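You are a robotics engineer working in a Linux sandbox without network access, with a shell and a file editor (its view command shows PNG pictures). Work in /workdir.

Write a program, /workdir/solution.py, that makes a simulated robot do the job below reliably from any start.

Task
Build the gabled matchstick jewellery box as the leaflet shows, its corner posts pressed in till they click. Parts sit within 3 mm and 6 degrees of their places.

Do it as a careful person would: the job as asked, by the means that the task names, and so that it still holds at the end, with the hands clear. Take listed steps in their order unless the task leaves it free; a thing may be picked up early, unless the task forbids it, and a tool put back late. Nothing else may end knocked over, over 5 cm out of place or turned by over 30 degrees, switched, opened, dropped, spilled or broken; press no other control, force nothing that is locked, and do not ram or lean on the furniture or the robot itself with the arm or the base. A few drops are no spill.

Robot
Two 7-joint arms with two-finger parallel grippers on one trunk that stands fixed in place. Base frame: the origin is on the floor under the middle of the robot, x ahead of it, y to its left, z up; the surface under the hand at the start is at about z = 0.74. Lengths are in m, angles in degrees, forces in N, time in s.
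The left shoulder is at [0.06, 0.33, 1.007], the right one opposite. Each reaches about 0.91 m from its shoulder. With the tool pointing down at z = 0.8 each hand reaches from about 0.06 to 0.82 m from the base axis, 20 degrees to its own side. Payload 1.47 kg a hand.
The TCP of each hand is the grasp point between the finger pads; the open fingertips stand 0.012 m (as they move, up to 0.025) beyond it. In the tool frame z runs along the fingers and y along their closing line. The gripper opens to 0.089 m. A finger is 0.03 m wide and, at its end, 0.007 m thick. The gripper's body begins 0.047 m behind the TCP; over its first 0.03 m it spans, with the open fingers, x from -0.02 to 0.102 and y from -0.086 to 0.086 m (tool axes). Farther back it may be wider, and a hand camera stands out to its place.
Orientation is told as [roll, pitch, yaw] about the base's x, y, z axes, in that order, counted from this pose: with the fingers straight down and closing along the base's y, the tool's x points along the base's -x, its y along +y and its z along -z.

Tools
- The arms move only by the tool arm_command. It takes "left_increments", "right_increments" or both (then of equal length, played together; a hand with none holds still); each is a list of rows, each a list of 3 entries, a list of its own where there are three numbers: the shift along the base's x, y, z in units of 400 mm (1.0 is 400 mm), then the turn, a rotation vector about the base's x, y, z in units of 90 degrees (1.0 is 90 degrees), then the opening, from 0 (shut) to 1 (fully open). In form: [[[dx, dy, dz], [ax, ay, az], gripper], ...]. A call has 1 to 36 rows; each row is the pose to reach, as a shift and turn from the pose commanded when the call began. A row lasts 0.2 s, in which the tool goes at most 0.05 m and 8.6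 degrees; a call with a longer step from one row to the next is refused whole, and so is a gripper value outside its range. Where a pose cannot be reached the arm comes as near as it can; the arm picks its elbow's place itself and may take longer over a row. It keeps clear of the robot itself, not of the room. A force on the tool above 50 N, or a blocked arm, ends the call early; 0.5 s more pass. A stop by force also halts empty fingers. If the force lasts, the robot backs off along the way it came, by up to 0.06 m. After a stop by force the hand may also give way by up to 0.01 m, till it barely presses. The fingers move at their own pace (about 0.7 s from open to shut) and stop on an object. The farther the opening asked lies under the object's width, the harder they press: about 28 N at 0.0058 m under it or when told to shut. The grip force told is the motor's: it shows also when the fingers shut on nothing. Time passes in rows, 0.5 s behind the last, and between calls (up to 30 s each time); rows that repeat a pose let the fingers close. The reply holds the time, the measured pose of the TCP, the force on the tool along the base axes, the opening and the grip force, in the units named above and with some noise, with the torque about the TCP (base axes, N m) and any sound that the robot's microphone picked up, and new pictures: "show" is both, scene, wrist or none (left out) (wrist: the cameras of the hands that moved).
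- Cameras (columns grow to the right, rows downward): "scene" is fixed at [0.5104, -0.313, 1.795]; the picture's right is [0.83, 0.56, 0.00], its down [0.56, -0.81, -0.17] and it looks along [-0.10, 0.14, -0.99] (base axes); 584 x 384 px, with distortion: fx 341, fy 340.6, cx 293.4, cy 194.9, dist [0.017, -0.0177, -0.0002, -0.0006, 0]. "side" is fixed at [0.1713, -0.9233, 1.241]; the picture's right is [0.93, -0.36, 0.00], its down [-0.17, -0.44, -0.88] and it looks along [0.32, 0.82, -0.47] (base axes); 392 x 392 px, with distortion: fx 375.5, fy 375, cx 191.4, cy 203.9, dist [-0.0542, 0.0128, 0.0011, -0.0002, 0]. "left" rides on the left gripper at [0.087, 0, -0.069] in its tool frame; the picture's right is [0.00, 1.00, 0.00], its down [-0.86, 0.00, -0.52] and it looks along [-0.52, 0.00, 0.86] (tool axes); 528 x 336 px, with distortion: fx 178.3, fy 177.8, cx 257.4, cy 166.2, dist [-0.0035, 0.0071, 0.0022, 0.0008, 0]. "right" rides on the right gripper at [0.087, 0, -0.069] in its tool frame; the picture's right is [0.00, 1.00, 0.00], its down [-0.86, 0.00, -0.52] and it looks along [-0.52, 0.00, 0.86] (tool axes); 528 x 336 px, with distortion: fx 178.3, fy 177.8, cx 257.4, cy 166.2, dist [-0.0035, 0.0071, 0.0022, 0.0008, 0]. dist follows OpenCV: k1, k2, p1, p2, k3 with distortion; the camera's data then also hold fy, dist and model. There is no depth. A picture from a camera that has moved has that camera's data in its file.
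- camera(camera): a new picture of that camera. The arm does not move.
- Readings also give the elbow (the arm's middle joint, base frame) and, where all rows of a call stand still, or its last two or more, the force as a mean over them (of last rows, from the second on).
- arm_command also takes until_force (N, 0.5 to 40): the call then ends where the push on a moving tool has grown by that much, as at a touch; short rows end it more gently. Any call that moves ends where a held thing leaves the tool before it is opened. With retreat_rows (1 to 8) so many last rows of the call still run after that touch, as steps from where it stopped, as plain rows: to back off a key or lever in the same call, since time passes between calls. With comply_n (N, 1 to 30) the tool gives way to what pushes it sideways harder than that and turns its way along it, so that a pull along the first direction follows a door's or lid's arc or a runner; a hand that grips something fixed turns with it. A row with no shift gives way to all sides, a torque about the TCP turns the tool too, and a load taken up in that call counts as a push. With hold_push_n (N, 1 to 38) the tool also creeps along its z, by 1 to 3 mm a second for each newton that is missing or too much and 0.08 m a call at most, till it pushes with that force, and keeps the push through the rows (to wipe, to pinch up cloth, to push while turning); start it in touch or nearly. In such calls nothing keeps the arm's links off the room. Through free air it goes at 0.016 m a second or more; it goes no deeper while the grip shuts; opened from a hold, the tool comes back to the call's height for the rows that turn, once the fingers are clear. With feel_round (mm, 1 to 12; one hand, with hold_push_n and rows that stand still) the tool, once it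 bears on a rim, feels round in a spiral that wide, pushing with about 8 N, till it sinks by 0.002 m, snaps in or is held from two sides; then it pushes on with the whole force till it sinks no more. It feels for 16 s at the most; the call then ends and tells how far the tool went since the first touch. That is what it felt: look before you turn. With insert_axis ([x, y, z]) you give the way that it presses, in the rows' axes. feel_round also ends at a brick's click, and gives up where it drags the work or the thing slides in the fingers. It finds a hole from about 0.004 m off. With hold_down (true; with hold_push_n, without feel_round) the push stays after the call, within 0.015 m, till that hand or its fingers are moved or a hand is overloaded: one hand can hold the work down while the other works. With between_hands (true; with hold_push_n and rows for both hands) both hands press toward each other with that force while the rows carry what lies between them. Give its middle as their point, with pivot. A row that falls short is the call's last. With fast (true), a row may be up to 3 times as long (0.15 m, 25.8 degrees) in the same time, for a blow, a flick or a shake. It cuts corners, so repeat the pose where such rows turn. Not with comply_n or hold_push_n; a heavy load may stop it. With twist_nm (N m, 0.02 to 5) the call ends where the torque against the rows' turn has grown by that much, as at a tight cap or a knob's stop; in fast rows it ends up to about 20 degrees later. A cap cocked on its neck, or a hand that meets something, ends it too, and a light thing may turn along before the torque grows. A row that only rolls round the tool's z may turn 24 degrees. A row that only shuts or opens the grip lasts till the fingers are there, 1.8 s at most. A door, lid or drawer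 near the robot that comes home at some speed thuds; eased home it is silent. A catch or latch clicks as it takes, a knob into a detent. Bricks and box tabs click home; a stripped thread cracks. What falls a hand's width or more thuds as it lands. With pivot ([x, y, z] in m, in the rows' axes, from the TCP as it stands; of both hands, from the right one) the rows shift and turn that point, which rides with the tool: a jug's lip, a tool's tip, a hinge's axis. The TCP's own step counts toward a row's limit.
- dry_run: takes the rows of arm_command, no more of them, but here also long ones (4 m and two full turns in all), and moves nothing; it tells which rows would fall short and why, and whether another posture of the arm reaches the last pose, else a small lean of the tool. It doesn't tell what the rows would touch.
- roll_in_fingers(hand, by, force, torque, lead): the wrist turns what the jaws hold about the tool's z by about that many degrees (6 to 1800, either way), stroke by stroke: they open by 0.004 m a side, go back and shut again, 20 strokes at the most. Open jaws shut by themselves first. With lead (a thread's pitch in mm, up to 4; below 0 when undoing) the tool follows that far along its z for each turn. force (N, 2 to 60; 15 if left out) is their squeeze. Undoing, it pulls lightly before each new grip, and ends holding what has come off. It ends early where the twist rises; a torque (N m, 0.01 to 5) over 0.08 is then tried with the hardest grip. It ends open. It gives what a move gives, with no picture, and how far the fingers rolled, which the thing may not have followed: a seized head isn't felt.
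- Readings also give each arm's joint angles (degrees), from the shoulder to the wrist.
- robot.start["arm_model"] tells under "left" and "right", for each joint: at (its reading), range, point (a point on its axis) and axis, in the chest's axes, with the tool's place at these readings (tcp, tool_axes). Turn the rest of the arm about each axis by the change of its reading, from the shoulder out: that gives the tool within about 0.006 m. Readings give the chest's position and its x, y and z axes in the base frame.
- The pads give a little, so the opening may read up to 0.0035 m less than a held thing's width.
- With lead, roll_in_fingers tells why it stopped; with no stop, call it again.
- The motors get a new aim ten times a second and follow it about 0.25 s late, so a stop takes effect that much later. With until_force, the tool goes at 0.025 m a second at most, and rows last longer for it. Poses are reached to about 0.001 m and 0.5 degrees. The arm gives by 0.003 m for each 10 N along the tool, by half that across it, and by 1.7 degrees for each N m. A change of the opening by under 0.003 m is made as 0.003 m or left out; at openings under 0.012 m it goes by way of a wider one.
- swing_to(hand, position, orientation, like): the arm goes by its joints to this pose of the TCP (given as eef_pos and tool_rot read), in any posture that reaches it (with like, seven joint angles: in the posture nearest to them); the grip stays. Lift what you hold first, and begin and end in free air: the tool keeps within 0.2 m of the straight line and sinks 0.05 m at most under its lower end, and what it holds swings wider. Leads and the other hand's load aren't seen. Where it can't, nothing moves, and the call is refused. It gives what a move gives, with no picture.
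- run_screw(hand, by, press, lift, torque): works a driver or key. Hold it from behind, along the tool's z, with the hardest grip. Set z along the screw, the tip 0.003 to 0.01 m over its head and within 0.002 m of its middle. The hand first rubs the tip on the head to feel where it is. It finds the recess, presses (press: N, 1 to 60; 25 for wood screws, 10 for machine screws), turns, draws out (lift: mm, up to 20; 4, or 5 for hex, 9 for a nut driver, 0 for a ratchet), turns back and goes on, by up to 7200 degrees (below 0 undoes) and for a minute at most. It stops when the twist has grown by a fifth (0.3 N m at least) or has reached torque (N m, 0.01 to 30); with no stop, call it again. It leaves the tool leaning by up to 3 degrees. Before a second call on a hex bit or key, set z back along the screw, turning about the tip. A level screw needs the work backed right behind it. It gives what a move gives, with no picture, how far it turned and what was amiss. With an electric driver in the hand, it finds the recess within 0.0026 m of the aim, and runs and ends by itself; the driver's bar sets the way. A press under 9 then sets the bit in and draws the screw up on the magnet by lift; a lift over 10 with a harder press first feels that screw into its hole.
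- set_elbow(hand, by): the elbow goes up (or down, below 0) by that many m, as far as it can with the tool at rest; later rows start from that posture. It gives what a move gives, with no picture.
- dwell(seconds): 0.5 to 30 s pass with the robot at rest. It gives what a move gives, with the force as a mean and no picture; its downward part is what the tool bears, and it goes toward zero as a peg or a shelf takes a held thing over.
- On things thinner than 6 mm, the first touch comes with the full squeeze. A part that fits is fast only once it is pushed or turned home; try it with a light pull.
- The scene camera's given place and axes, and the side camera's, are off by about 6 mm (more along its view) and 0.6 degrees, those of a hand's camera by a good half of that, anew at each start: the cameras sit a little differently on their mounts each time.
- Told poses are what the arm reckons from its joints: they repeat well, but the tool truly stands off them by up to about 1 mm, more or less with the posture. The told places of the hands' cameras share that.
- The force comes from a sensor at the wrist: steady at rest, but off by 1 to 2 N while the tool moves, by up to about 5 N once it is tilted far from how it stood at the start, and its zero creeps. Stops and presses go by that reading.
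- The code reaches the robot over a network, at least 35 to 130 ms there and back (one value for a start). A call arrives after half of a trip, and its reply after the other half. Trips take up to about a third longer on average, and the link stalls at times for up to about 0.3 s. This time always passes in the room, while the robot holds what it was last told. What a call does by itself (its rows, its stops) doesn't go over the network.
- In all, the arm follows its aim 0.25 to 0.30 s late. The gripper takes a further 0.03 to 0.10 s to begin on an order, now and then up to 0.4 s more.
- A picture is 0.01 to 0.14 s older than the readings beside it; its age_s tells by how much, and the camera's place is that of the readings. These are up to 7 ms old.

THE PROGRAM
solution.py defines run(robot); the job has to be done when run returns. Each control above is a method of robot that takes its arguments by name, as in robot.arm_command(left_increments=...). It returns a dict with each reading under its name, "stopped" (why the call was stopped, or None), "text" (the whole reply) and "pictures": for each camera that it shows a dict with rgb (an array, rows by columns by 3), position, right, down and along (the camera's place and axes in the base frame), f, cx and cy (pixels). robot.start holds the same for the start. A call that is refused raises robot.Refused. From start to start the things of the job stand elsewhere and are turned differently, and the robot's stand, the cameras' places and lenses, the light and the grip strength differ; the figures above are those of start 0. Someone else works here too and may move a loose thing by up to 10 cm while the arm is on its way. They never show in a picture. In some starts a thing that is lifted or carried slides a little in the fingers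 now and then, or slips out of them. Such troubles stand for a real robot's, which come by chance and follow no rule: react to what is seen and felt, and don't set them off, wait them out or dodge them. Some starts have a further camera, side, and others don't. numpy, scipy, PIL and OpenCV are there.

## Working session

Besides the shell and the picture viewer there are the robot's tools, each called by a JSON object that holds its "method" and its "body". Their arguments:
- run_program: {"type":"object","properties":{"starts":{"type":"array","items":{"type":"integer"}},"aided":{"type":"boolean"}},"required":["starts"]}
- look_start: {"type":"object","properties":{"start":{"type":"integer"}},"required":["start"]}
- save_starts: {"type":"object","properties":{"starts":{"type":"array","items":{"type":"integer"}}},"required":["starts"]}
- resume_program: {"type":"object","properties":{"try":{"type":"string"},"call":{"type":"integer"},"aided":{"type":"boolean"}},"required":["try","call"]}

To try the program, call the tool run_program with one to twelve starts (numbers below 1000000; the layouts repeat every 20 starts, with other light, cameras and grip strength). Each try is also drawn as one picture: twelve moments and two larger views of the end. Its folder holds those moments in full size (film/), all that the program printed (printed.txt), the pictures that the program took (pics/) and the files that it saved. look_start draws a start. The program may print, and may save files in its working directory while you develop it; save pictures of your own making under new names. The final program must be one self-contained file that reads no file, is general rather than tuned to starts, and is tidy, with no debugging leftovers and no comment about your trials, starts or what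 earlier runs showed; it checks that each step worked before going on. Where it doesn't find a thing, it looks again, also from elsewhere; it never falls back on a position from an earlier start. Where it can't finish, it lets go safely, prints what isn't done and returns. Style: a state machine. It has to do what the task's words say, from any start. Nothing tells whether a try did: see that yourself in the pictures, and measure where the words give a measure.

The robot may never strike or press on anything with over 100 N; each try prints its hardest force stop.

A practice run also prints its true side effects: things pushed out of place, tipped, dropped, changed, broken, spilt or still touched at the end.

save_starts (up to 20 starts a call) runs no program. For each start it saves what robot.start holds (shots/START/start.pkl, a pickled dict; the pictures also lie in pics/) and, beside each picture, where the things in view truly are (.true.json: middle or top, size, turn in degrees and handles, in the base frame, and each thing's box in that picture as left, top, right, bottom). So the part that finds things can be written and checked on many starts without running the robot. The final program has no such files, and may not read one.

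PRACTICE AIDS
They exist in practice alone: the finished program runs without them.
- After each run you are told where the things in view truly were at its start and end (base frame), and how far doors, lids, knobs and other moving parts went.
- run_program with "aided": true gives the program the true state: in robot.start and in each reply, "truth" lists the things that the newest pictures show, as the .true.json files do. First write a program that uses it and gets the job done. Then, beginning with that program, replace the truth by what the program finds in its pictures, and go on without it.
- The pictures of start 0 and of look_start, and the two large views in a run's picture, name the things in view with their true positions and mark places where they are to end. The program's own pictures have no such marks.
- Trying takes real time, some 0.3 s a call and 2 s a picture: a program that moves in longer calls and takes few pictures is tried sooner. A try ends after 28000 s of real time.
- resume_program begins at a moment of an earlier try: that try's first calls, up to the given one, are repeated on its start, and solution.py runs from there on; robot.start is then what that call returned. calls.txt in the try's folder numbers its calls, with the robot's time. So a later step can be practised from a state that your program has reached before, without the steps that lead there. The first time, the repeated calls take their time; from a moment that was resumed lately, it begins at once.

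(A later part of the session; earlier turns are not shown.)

View /workdir/v/a.png

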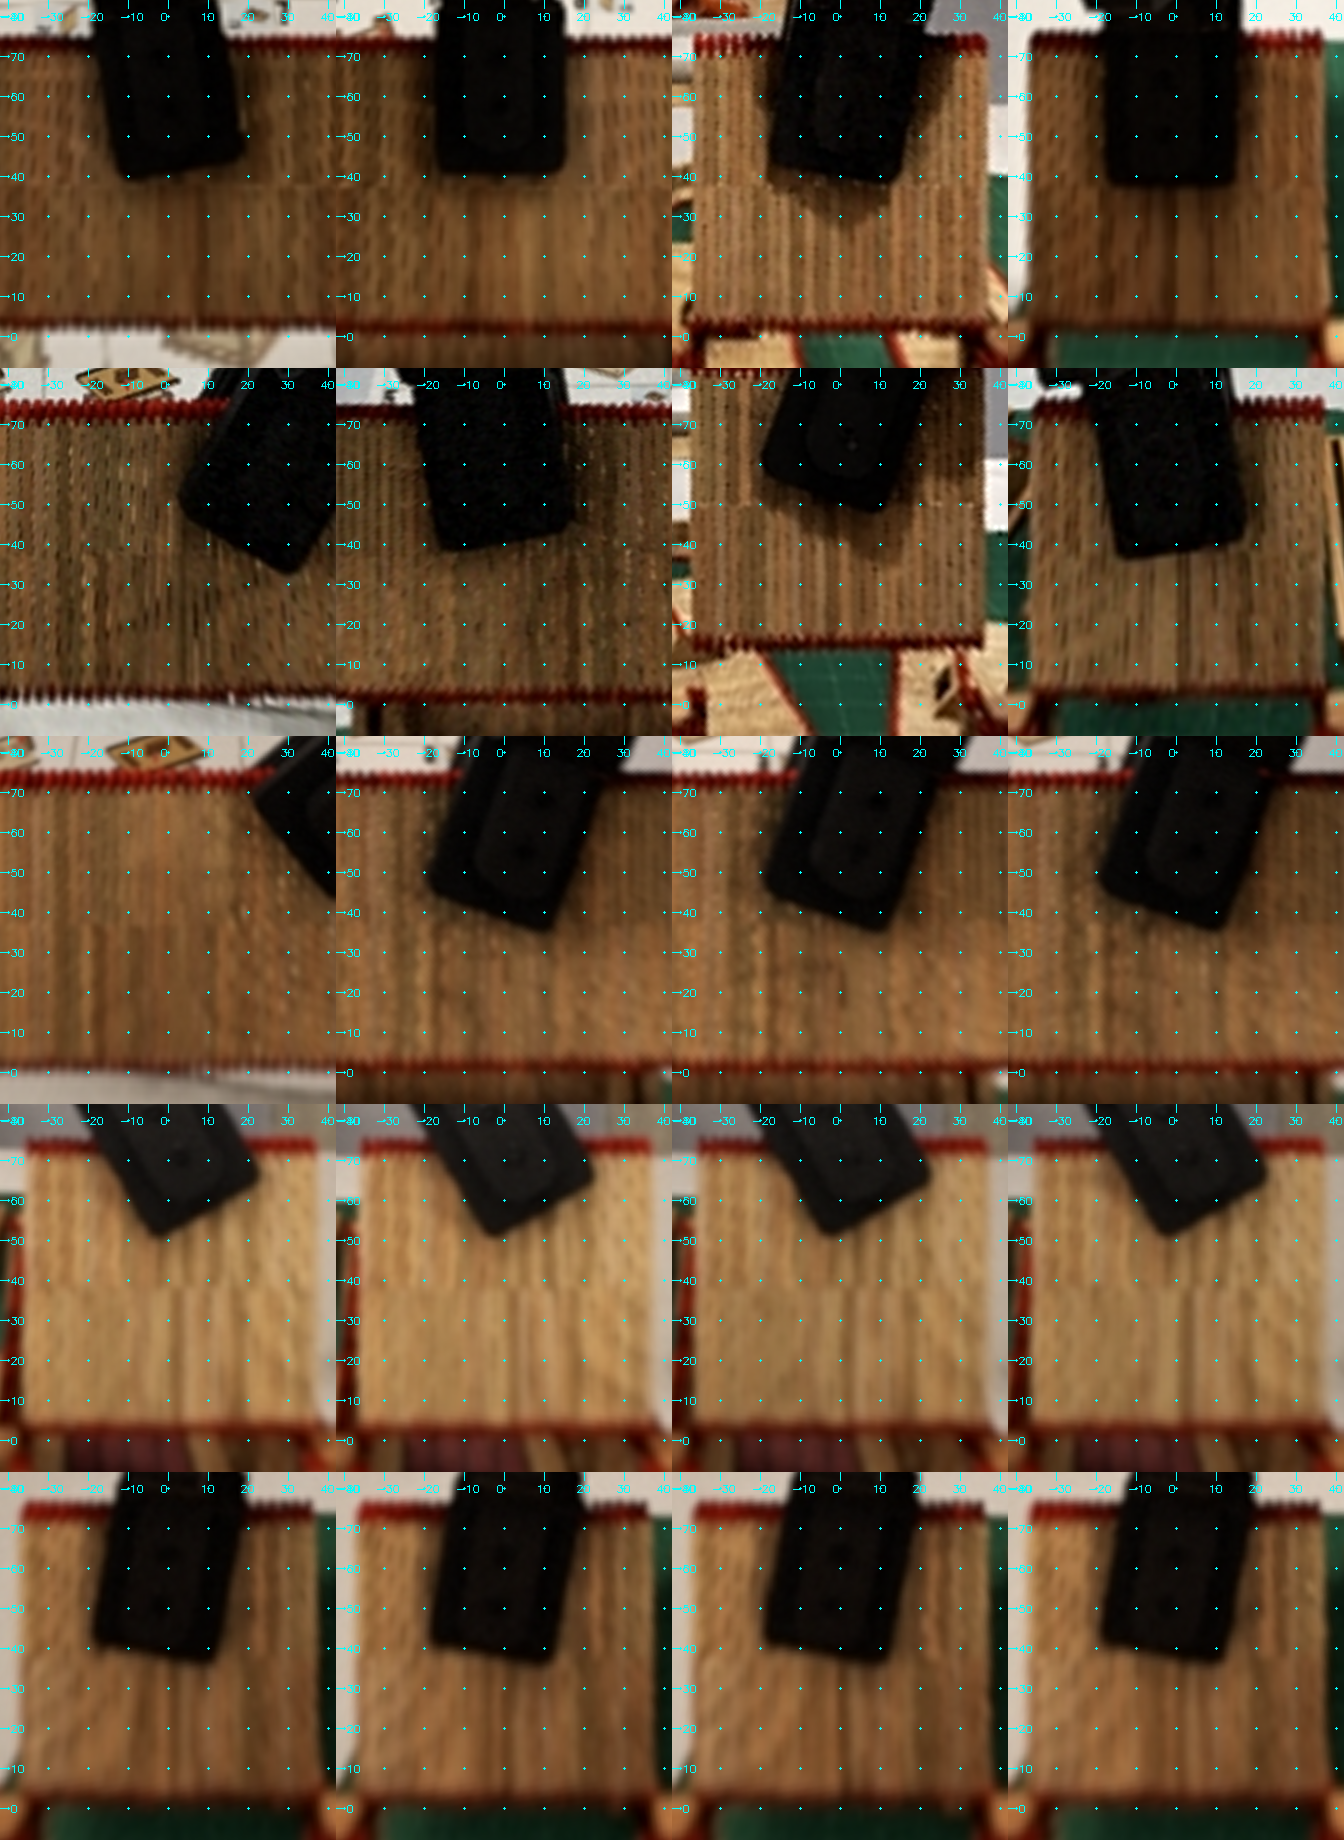

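```bash
cd /workdir; awk '/approach long wall/{f=1} /approach lid/{f=0} f' runs/020_start2/log.txt | grep -v "grasp\|carry\|choose\|release\|^#.*verify\|^#.*insert" | cut -c1-190
```

```text
#373 899s approach long wall left cost 9.1 lean 50/50 w 5 open 21/21 at [730. 245. 788.] to [762. -25. 767.]
    pick long wall share 0.67 col 0.97 off [0.22 0.   0.  ] [-0.    0.    0.01] shift [ 0.26 -0.02 -0.78] true-seen [-0.1 -0.3 -0.3] tilt 0 029_pick.jpg
#392 950s align watchers 2
    measure share 0.84 n 396 slide [ 0.1 -0.7  0.   0.7 -0.1  1.1] off [ 2.15 -0.14 88.1 ] [ 0.11 -1.32  0.06] true-seen [-1.5  0.6  0.4] tilt 0 030_measure.jpg
    measure share 0.80 n 368 slide [ 0.3 -0.9 -0.   0.7 -0.   1.1] off [-0.32  0.09 77.12] [-0.02  0.1  -0.1 ] true-seen [-1.   0.5 -0.6] tilt 1 031_measure.jpg
    insert h 73.62 F [ 0.4 -0.1  0. ] M [ 0.    0.04 -0.03] lat [ 0.11 -0.22]
    insert h 72.52 F [ 0.6 -0.2  1. ] M [ 0.   -0.03  0.02] lat [ 0.81 -0.41]
    insert h 68.25 F [1.3 0.5 0.6] M [ 0.1  -0.06 -0.01] lat [ 0.72 -0.35]
    insert h 4.42 F [0.4 0.2 0.4] M [-0.06  0.01 -0.06] lat [ 0.88 -0.5 ]
    insert h 1.72 F [-0.6  0.1  0.9] M [-0.05 -0.05  0.01] lat [ 0.59 -0.1 ]
    insert h 0.30 F [0.3 1.1 2.5] M [-0.26 -0.02  0.04] lat [ 0.34 -0.22]
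    verify long wall share 0.88 col 0.00 off [ 0.4  -0.48 -1.14] [ 0.14 -0.58  0.23] shift [ 0.39 -0.89 -0.97] true-seen [-0.7  1.1  0.6] tilt 0 032_verify.jpg
#420 1022s approach long wall left cost 2.9 lean 20/20 w 5 open 21/21 at [777. 245. 788.] to [676. -25. 767.]
    pick long wall share 0.73 col 0.97 off [-0.11 -0.17  0.  ] [-0.    0.    0.17] shift [0.34 0.12 0.38] true-seen [-0.3  0.4 -0.3] tilt 0 033_pick.jpg
#436 1060s align watchers 2
    measure share 0.89 n 388 slide [-0.2 -0.9 -0.8  0.9  0.2  0.5] off [ 2.38  0.85 90.08] [ 0.06 -0.82 -0.47] true-seen [-1.3  0.9  0.5] tilt 0 034_measure.jpg
    measure share 0.89 n 381 slide [-0.4 -0.8 -0.5  1.   0.2  0.4] off [ 0.08 -0.08 76.71] [ 0.   -0.33  0.22] true-seen [-1.   0.9 -0.2] tilt 1 035_measure.jpg
    insert h 74.21 F [ 0.3 -0.3 -0.2] M [ 0.04  0.01 -0.02] lat [-0.32  0.53]
    insert h 72.81 F [ 1.3 -0.4  1.5] M [ 0.03 -0.1  -0.02] lat [0.39 0.64]
#452 1088s align watchers 2
    slid [-0.58 -0.9  -0.28  0.99  0.08  0.63] 0.8244803695150116 True (np.float64(200.0), np.float64(0.6296296296296297)) 310.8
    measure share 0.88 n 384 slide [-0.1 -0.1 -0.   0.6  0.  -0. ] off [ 0.02  0.43 78.61] [ 0.   -0.87  0.24] true-seen [-0.9  0.4 -0.1] tilt 1 036_measure.jpg
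    insert h 73.89 F [ 0.8 -0.6  0.9] M [ 0.   -0.06  0.06] lat [0.31 0.04]
    insert h 72.90 F [ 1.8 -0.6  2.3] M [-0.01 -0.04  0.03] lat [1.11 0.13]
#460 1123s align watchers 2
    measure share 0.87 n 382 slide [ 0.1 -0.  -0.5  0.7  0.  -0.1] off [ 0.27 -0.17 78.99] [ 0.14 -0.05 -0.07] true-seen [-1.2  0.9  0.5] tilt 2 037_measure.jpg
    insert h 73.19 F [ 0.3 -0.1  0. ] M [0.02 0.03 0.  ] lat [1.59 0.15]
    insert h 70.99 F [1.  0.  0.3] M [ 0.   -0.05  0.05] lat [ 1.89 -0.15]
    insert h 68.10 F [ 1.6 -1.   0.2] M [ 0.03 -0.09  0.06] lat [1.89 0.46]
    insert h 4.20 F [ 0.8 -0.6  1.2] M [-0.06 -0.12  0.06] lat [1.72 0.64]
    verify long wall share 0.88 col 0.00 off [ 1.06 -0.16 -1.01] [-0.23 -1.    0.25] shift [0.22 0.22 0.03] true-seen [-1.   0.9  0.5] tilt 0 038_verify.jpg
#476 1168s approach end wall left cost 1.8 lean 30/30 w 5 open 21/21 at [683. 300. 788.] to [ 719. -106.  767.]
    pick end wall share 0.61 col 0.97 off [0.02 0.58 0.  ] [ 0.   -0.    0.49] shift [2.13 1.06 0.56] true-seen [-1.3 -0.5 -0.3] tilt 0 039_pick.jpg
#491 1208s align watchers 2
    slid [-7.14  0.   12.41  0.    0.    0.  ] 0.7053571428571429 False (np.float64(4.100000000000001), np.float64(0.3333333333333333)) 52.150000000000006
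    measure share 0.70 n 78 slide [-0.4 -0.3 -0.2 -0.   0.1  0.1] off [ 0.38 -0.04 74.74] [ 0.02  0.09 -0.19] true-seen [-0.6  1.4  0.7] tilt 0 040_measure.jpg
    measure share 0.70 n 89 slide [-0.8 -0.2 -0.1 -0.   0.1 -0. ] off [ 0.43 -0.55 77.3 ] [-0.32 -0.33 -0.07] true-seen [0.3 0.9 0.1] tilt 1 041_measure.jpg
    insert h 74.08 F [0.  0.1 0.3] M [-0.01  0.02 -0.01] lat [ 0.38 -0.2 ]
    insert h 72.58 F [-0.2  0.3  1.4] M [-0.02  0.02 -0.01] lat [ 0.51 -0.3 ]
#505 1233s align watchers 2
    measure share 0.67 n 77 slide [-0.4 -0.5 -0.3  0.   0.  -0. ] off [ 0.25  0.17 78.65] [ 0.05  0.18 -0.12] true-seen [-0.6  1.3  0.8] tilt 0 042_measure.jpg
    insert h 72.99 F [ 0.  -0.1  0.1] M [0.01 0.02 0.01] lat [1.07 0.17]
    insert h 72.79 F [-0.9  0.4  2.6] M [0.03 0.   0.02] lat [ 1.01 -0.03]
#515 1263s align watchers 2
    measure share 0.67 n 76 slide [-0.8 -0.4 -0.2 -0.   0.1  0.1] off [ 0.69  0.54 78.27] [ 0.1  -0.66  0.3 ] true-seen [-0.1  0.9  0.2] tilt 1 043_measure.jpg
    insert h 73.43 F [-0.6 -0.1  0.2] M [ 0.01 -0.06  0.01] lat [0.83 0.11]
    insert h 73.13 F [-1.3  0.2  1.9] M [ 0.01 -0.11  0.01] lat [ 0.87 -0.09]
#525 1280s align watchers 2
    measure share 0.69 n 86 slide [-0.9 -0.5 -0.1 -0.   0.1 -0. ] off [ 0.46  0.15 78.33] [-0.01  0.12  0.4 ] true-seen [0.2 1.3 0.1] tilt 0 044_measure.jpg
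    insert h 74.43 F [0.  0.1 0.2] M [-0.01  0.02 -0.01] lat [-1.27  0.15]
    insert h 72.83 F [ 0.6 -0.2  1.2] M [-0.02 -0.01  0.01] lat [-1.07  0.13]
    insert h 68.73 F [-0.2  0.2 -0.2] M [-0.03 -0.06 -0.02] lat [-1.39  0.35]
    insert h 3.73 F [-0.2  0.2 -0.3] M [-0.03 -0.04 -0.01] lat [-1.31  0.22]
    insert h 1.33 F [ 0.1  0.4 -0.1] M [-0.06  0.   -0.03] lat [-1.62  0.13]
    insert h -0.47 F [0.2 0.1 2.8] M [-0.01  0.05  0.  ] lat [-1.43 -0.19]
    verify end wall share 0.75 col 0.00 off [-0.23  0.08 -0.57] [0.28 0.05 0.16] shift [ 2.27 -1.09 -0.34] true-seen [-1.1  1.4  0. ] tilt 0 045_verify.jpg
#544 1320s approach end wall left cost 0.6 lean 10/10 w 5 open 21/21 at [683. 189. 788.] to [719.  53. 767.]
    pick end wall share 0.76 col 0.96 off [ 0.36 -0.01  0.  ] [-0.    0.   -0.05] shift [ 1.2  -0.43  0.48] true-seen [-1.4  0.7 -0.2] tilt 0 046_pick.jpg
#560 1354s align watchers 2
    measure share 0.61 n 123 slide [ 0.  -0.8 -1.5 -0.  -0.1  0.5] off [ 2.16 -1.46 92.32] [ 0.22  0.47 -0.16] true-seen [-0.8  1.1  0.2] tilt 1 047_measure.jpg
    measure share 0.62 n 127 slide [-0.1 -0.6 -1.7  0.1 -0.1  0.1] off [ 0.71  0.19 77.88] [-0.01  0.03  0.67] true-seen [-1.5  0.2 -0.3] tilt 0 048_measure.jpg
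    insert h 72.99 F [-0.1 -0.2  0.1] M [ 0.01 -0.02  0.01] lat [0.1  0.21]
    insert h 72.89 F [-1.4  0.3  2.6] M [ 0.04 -0.06  0.02] lat [0.41 0.01]
#579 1386s align watchers 2
    slid [ 0.23 -0.49 -1.85  0.11 -0.13  0.17] 0.6372549019607843 True (0, 0) 84.69999999999999
    measure share 0.63 n 129 slide [ 0.  -0.  -0.   0.1  0.   0.1] off [ 0.04  0.13 78.73] [ 0.24 -0.09 -0.12] true-seen [-1.8  0.3 -0.2] tilt 0 049_measure.jpg
    insert h 73.12 F [-0.3 -0.2 -0.3] M [ 0.03 -0.06  0.  ] lat [ 0.76 -0.1 ]
    insert h 73.03 F [-1.7  0.3  2.7] M [ 0.12 -0.12  0.02] lat [ 0.87 -0.3 ]
#589 1421s align watchers 2
    measure share 0.62 n 127 slide [-0.1  0.2  0.2  0.1 -0.   0. ] off [ 0.23  0.04 78.69] [-0.08 -0.06  0.02] true-seen [-1.   0.3 -0.1] tilt 0 050_measure.jpg
    insert h 73.69 F [0.3 0.2 0.3] M [-0.03  0.04  0.01] lat [ 0.94 -0.11]
    insert h 73.59 F [-0.9  0.6  3.1] M [-0.01  0.03  0.02] lat [ 1.15 -0.31]
#596 1435s align watchers 2
    measure share 0.61 n 125 slide [ 0.1  0.   0.   0.1 -0.1  0. ] off [ 0.82 -0.5  78.41] [-0.04  0.01 -0.  ] true-seen [-1.6  0.7  0.1] tilt 0 051_measure.jpg
    insert h 73.82 F [0.  0.2 0. ] M [-0.04 -0.01 -0.01] lat [-0.33  0.18]
    insert h 71.42 F [ 0.   0.  -0.2] M [-0.01 -0.01  0.  ] lat [-0.34  0.09]
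    insert h 68.82 F [0.4 0.  0.1] M [-0.01  0.05  0.  ] lat [-0.16  0.09]
    insert h 3.52 F [ 0.   0.2 -0.1] M [-0.04 -0.02  0.  ] lat [-1.05  0.24]
    insert h 1.02 F [-0.2 -0.1  0.1] M [ 0.02 -0.04  0.01] lat [-1.06  0.25]
    insert h -0.08 F [-0.8  0.4  3.2] M [ 0.03  0.04 -0.02] lat [-0.55  0.15]
    verify end wall share 0.63 col 0.00 off [-0.2  -0.13 -0.5 ] [0.43 0.08 0.38] shift [ 2.74 -0.27 -0.58] true-seen [-1.6  0.3  0. ] tilt 0 052_verify.jpg
```

```bash
cd /workdir && cat src/30_vision.py dev/bench_measure.py
```

```text
# --------------------------------------------------------------------------
# Pictures: drawing the models, matching their edges, fitting poses.
# --------------------------------------------------------------------------

CONTRAST = np.array([[1.0, -1.0, 0.0], [0.3, 0.3, -0.6], [0.15, 0.15, 0.15]], np.float32)
PROFILE = np.arange(-11, 12) * 0.5
WINDOW = slice(4, 18)


class View:
    """A picture with its camera. Pixel places are those of an ideal pinhole, from the axis."""

    def __init__(self, picture, mount=np.eye(4)):
        axes = np.column_stack([picture[k] for k in ("right", "down", "along")])
        self.told = pose(np.array(picture["position"]) * 1000, Rotation.from_matrix(axes).as_matrix())
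        self.pose = self.told @ mount
        self.rgb = np.asarray(picture["rgb"], np.float32)
        self.f = float(picture["f"])
        self.scale = np.array([self.f, picture.get("fy", self.f)])
        self.centre = np.array([picture["cx"], picture["cy"]], float)
        self.dist = np.array(picture.get("dist", np.zeros(5)), float)
        self.hands = []

    @property
    def eye(self):
        return self.pose[:3, 3]

    def project(self, points):
        local = (points - self.eye) @ self.pose[:3, :3]
        depth = local[..., 2]
        return self.f * local[..., :2] / np.maximum(depth, 1.0)[..., None], depth

    def rays(self, places):
        return np.concatenate([places / self.f, np.ones_like(places[..., :1])], -1) @ self.pose[:3, :3].T

    def pixels(self, places):
        x, y = places[..., 0] / self.f, places[..., 1] / self.f
        k1, k2, p1, p2, k3 = self.dist
        r2 = np.minimum(x * x + y * y, 4.0)
        radial = 1 + r2 * (k1 + r2 * (k2 + r2 * k3))
        bent = np.stack([x * radial + 2 * p1 * x * y + p2 * (r2 + 2 * x * x),
                         y * radial + p1 * (r2 + 2 * y * y) + 2 * p2 * x * y], -1)
        return bent * self.scale + self.centre

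    def inside(self, places, margin=0.0):
        pixels = self.pixels(places)
        return np.all((pixels > margin) & (pixels < np.array(self.rgb.shape[1::-1]) - 1 - margin), -1)

    def colours(self, places):
        """Colours at a two-dimensional array of places."""
        return cv2.remap(self.rgb, self.pixels(places).astype(np.float32), None, cv2.INTER_CUBIC,
                         borderMode=cv2.BORDER_REPLICATE)


def draw(view, places, bodies):
    """What the models put at these places: colour, depth, index of the body and paint."""
    flat = places.reshape(-1, 2)
    rays = view.rays(flat)
    depth = np.full(len(flat), np.inf)
    owner = np.full(len(flat), -1)
    paint = np.full(len(flat), NOTHING)
    upward = np.zeros(len(flat))
    order = np.argsort(flat[:, 0])
    columns = flat[order, 0]
    for index, body in enumerate(bodies):
        rotation = body.pose[:3, :3]
        eye = (view.eye - body.pose[:3, 3]) @ rotation
        shape = body.shape
        spots, depths = view.project(carry(body.pose, shape.corners))
        lows, highs = np.minimum.reduceat(spots, shape.starts), np.maximum.reduceat(spots, shape.starts)
        cut = np.minimum.reduceat(depths, shape.starts) < 1
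        lows[cut], highs[cut] = -np.inf, np.inf
        begins, ends = np.searchsorted(columns, lows[:, 0]), np.searchsorted(columns, highs[:, 0])
        for k in np.flatnonzero((ends > begins) & (np.maximum.reduceat(depths, shape.starts) > 1)):
            chosen = order[begins[k]:ends[k]]
            rows = flat[chosen, 1]
            chosen = chosen[(rows >= lows[k, 1]) & (rows <= highs[k, 1])]
            if not len(chosen):
                continue
            solid = shape.solids[k]
            normals = solid.normals @ rotation.T
            slope = normals @ rays[chosen].T
            meet = (solid.offsets - solid.normals @ eye)[:, None] / np.where(slope == 0, 1e-12, slope)
            entries = np.where(slope < 0, meet, -np.inf)
            entry = entries.max(0)
            hit = (entry < np.where(slope < 0, np.inf, meet).min(0)) & (entry > 0) & (entry < depth[chosen])
            chosen = chosen[hit]
            depth[chosen], owner[chosen], paint[chosen] = entry[hit], index, solid.paint
            upward[chosen] = normals[entries[:, hit].argmax(0), 2]
    light = np.clip(upward, 0, 1)[:, None]
    points = view.eye + rays * np.minimum(depth, 2000)[:, None]
    shadow = sum(np.exp(-np.sum((points - carry(hand.pose, -10 * EZ)) ** 2, 1) / 42 ** 2) for hand in view.hands)
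    sky = 1 - 0.85 * np.clip(shadow, 0, 1)[..., None]
    colour = (light * sky * LIT[paint] + (1 - light) * (0.6 + 0.4 * sky) * SHADED[paint]).astype(np.float32)
    size = places.shape[:-1]
    return colour.reshape(size + (3,)), depth.reshape(size), owner.reshape(size), paint.reshape(size)


def edge_samples(view, body, spacing):
    """Points along the edges of a body that face the camera, about evenly spread in the picture."""
    shape = body.shape
    eye = carry(inverse(body.pose), view.eye)
    facing = shape.edge_normals @ eye > shape.edge_offsets
    usable = np.where(shape.edge_smooth, facing[:, 0] != facing[:, 1], facing.any(1))
    ends = carry(body.pose, shape.edge_ends)
    middles = carry(body.pose, shape.edge_ends.mean(1))
    lengths = np.linalg.norm(ends[:, 1] - ends[:, 0], axis=1)
    pitch = spacing * np.maximum(np.linalg.norm(middles - view.eye, axis=1), 60) / view.f
    counts = np.maximum(np.round(lengths / pitch), 1).astype(int) * usable
    edge = np.repeat(np.arange(len(counts)), counts)
    share = (np.arange(len(edge)) - np.repeat(np.cumsum(counts) - counts, counts) + 0.5) / counts[edge]
    along = ends[edge, 1] - ends[edge, 0]
    points = ends[edge, 0] + share[:, None] * along
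    places, depth = view.project(points)
    tangent = view.project(points + unit(along) * 0.1)[0] - places
    keep = (depth > 15) & view.inside(places, 6) & (np.linalg.norm(tangent, axis=1) * depth / view.f > 0.025)
    return edge[keep], share[keep], points[keep], places[keep], depth[keep], unit(tangent[keep])


def match_edges(view, body, bodies, reach, spacing):
    """Finds the body's edges in the picture, up to `reach` pixels from where they are expected."""
    edge, share, points, places, depth, tangent = edge_samples(view, body, spacing)
    keep = draw(view, places, bodies)[1] > depth - 0.7
    edge, share, points, places, tangent = [a[keep] for a in (edge, share, points, places, tangent)]
    if not len(edge):
        return None
    normal = tangent[:, ::-1] * (1, -1)
    colour, _, owner, paint = draw(view, places[:, None] + (PROFILE[:, None] + 0.25) * normal[:, None], bodies)
    line = body.shape.edge_line[edge]
    colour[line, 10:12] += GRID_LINE
    lit = view.colours(places[:, None] + PROFILE[WINDOW, None] * normal[:, None]).mean((1, 2))
    colour *= np.clip(1.3 * lit / colour[:, WINDOW].mean((1, 2)), 0.2, 1)[:, None, None]
    expected = cv2.GaussianBlur(colour, (9, 1), 2.0, borderType=cv2.BORDER_REPLICATE) @ CONTRAST.T
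    expected = np.diff(expected, axis=1)[:, WINDOW] * np.hanning(16)[1:-1, None] ** 0.5
    strength = np.linalg.norm(expected, axis=(1, 2))
    own_step = np.linalg.norm((colour[:, 11] - colour[:, 10]) @ CONTRAST.T, axis=1)
    keep = np.where(line, (paint == GREEN).all(1), own_step > 12) & (paint[:, WINDOW] != HAND).all(1)
    keep &= (owner[:, 10:12] == bodies.index(body)).any(1)
    edge, share, points, places, tangent, normal, expected, strength, line = [
        a[keep] for a in (edge, share, points, places, tangent, normal, expected, strength, line)]
    if not len(edge):
        return None
    half = int(reach * 2)
    across = (np.arange(-7 - half, 8 + half)[:, None] * 0.5 + 0.25) * normal[:, None]
    seen = np.mean([view.colours(places[:, None] + across + t * tangent[:, None]) for t in (-1.3, 0, 1.3)], 0)
    slopes = np.lib.stride_tricks.sliding_window_view(np.diff(seen @ CONTRAST.T, axis=1), 14, axis=1)
    response = np.einsum("nsck,nkc->ns", slopes, expected) / strength[:, None]
    energy = np.sqrt(np.einsum("nsck,k->ns", slopes ** 2, np.hanning(16)[1:-1]))
    likeness = response / np.hypot(energy, np.where(line, 0.5, 0.15 * strength + 1.0)[:, None])
    peak = (response[:, 1:-1] >= response[:, :-2]) & (response[:, 1:-1] > response[:, 2:])
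    nearness = 1 - 0.15 * (np.arange(1 - half, half) / half) ** 2
    merit = np.where(peak, likeness[:, 1:-1] * nearness, -1)
    rows, best = np.arange(len(edge)), merit.argmax(1) + 1
    before, top, after = [response[rows, best + k] for k in (-1, 0, 1)]
    shift = (best - half + 0.5 * (before - after) / np.minimum(before - 2 * top + after, -1e-6)) * 0.5
    weight = np.clip((merit.max(1) - 0.5) / 0.35, 0, 1)
    shift[weight == 0] = 0
    return dict(view=view, body=body, edge=edge, share=share, points=carry(inverse(body.pose), points),
                normal=normal, target=np.sum(places * normal, 1) + shift, weight=weight)


def misfit(match):
    """Distances in pixels between the model's edges and those found, and their slopes by a world shift."""
    view = match["view"]
    points = carry(match["body"].pose, match["points"])
    places, depth = view.project(points)
    along = np.sum(places * match["normal"], 1)
    slope = np.c_[view.f * match["normal"], -along] / depth[:, None] @ view.pose[:3, :3].T
    return along - match["target"], slope, points


class Unknown:
    """A rigid move of some bodies or views, in the axes of a frame, with its expected spread."""

    def __init__(self, movers, spread, frame=None):
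        self.movers = movers
        self.frames = [m.pose.copy() if frame is None else frame.copy() for m in movers]
        self.spread = np.array(spread, float)
        self.step = np.zeros(6)
        self.error = self.spread.copy()

    def slopes(self, match, slope, points):
        result = np.zeros((len(points), 6))
        for mover, frame in zip(self.movers, self.frames):
            if mover is match["body"] or mover is match["view"]:
                moment = np.cross(points - carry(frame, self.step[:3]), slope) * np.pi / 180
                result += np.c_[slope @ frame[:3, :3], moment @ frame[:3, :3]] * (1 if mover is match["body"] else -1)
        return result

    def advance(self, change):
        before = twist(self.step)
        self.step = np.r_[self.step[:3] + change[:3], turn_of(turn(change[3:]) @ before[:3, :3])]
        for mover, frame in zip(self.movers, self.frames):
            mover.pose = trued(frame @ twist(self.step) @ inverse(before) @ inverse(frame) @ mover.pose)


def adjust(matches, unknowns, scale):
    """Moves the unknowns till the matched edges fit; `scale` is the misfit in pixels that counts as stray."""
    for tolerance in scale * np.array([2.0, 1.4, 1.0, 1.0]):
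        spread = np.concatenate([u.spread for u in unknowns])
        normal = np.diag(spread ** -2.0)
        pull = np.concatenate([u.step for u in unknowns]) / spread ** 2
        for match in matches:
            residual, slope, points = misfit(match)
            jacobian = np.hstack([u.slopes(match, slope, points) for u in unknowns])
            crowd = np.bincount(match["edge"])[match["edge"]]
            weight = match["weight"] / (1 + (residual / tolerance) ** 2) ** 2 / (0.4 ** 2 + crowd * 0.12 ** 2)
            normal += jacobian.T @ (jacobian * weight[:, None])
            pull += jacobian.T @ (residual * weight)
        covariance = np.linalg.inv(normal)
        for unknown, change, error in zip(unknowns, np.split(-covariance @ pull, len(unknowns)),
                                          np.split(np.sqrt(np.diag(covariance)), len(unknowns))):
            unknown.advance(change)
            unknown.error = error


def fit(views, targets, bodies, unknowns, reaches, settled=()):
    """Fits the unknowns to the edges of the targets and to matches made before; returns the last matches."""
    matches = []
    for reach in reaches:
        matches = [match_edges(view, body, bodies + view.hands, reach, body.shape.spacing)
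                   for view in views for body in targets]
        matches = [m for m in matches if m is not None]
        adjust(matches + list(settled), unknowns, 0.3 * reach)
    return matches


def support(matches, body):
    """The share and the number of the body's edge samples that lie on edges in the pictures."""
    good = [(m["weight"] > 0.3) & (np.abs(misfit(m)[0]) < 0.9) for m in matches if m["body"] is body]
    good = np.concatenate(good) if good else np.zeros(0, bool)
    return good.sum() / max(len(good), 1), int(good.sum())




def evidence(matches, body):
    """The number of the body's edge samples that were found, less a part of those that were not."""
    share, count = support(matches, body)
    return count - 0.45 * count * (1 / share - 1) if count else -np.inf
# replays all in-hand measurements of some runs and compares them with the logged truth
exec(open('/workdir/dev/replay.py').read())
import re
def nums(s): return np.array([float(x) for x in re.findall(r'-?\d+\.?\d*(?:e-?\d+)?',s)])
EV=[]
def TRACE(tag,*a):
    if tag=='slid': EV.append('slid(%s|%.2f ev %.0f; stay %.2f ev %.0f)'%(a[0][[0,2,4]].round(1),a[1],a[4]+12,a[3][1],a[3][0]))
    if tag=='measure': EV.append('%.2f/%d'%support(a[2],a[1]))
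only=[k.replace('_',' ') for k in sys.argv[1].split(',')] if sys.argv[1]!='all' else None
errs=[]
for run in sys.argv[2:]:
    log=open(f'/workdir/runs/{run}/log.txt').read().split('\n'); sh=shots(run); st=states(run)
    for i,(n,name) in enumerate(st):
        if name!='align': continue
        b=state(run,n,name); job=b.job; w=b.world
        if only and job.part.kind.name not in only: continue
        end=min([m for m,_ in st if m>n]+[10**6])
        fs=[f for m,f in sh.items() if n<m<=end]; k=len(job.watchers)
        j=[x for x,l in enumerate(log) if l.startswith('#%d '%n) and ' align' in l][0]
        lines=[]
        for l in log[j+1:]:
            if l.startswith('#'): break
            if l.strip().startswith('measure'): lines.append(l)
        for g,l in enumerate(lines):
            def look(hands,movable=()):
                hs,vs=views_at(b,fs[g*k:g*k+k]); job.part.pose=job.hand.seen@job.hand.in_hand
                u,m=w.locate(vs,[job.part],movable); w.note(hs,vs); return vs,u,m
            w.look=look; EV.clear()
            w.measure_load(job.hand,job.watchers,job.carrier,False)
            off=job.part.middle-carry(job.goal,job.part.kind.middle)
            old=nums(re.search(r'off \[(.*?)\]',l)[1]); t=re.search(r'true-seen \[(.*?)\]',l)
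            e=off-(old+nums(t[1])) if t else None
            if t: errs.append(e)
            if only or (t and (np.abs(e).max()>2 or np.abs(nums(t[1])).max()>2)) or np.abs(off-old).max()>1 or len(EV)>1:
                print(run[4:],n,g,job.part.kind.name,' '.join(EV),'new-old',(off-old).round(1),'err',e.round(1) if t else '',flush=True)
errs=np.array(errs); print(len(errs),'median',np.median(np.abs(errs),0),'>2mm',(np.abs(errs).max(1)>2).sum())
```

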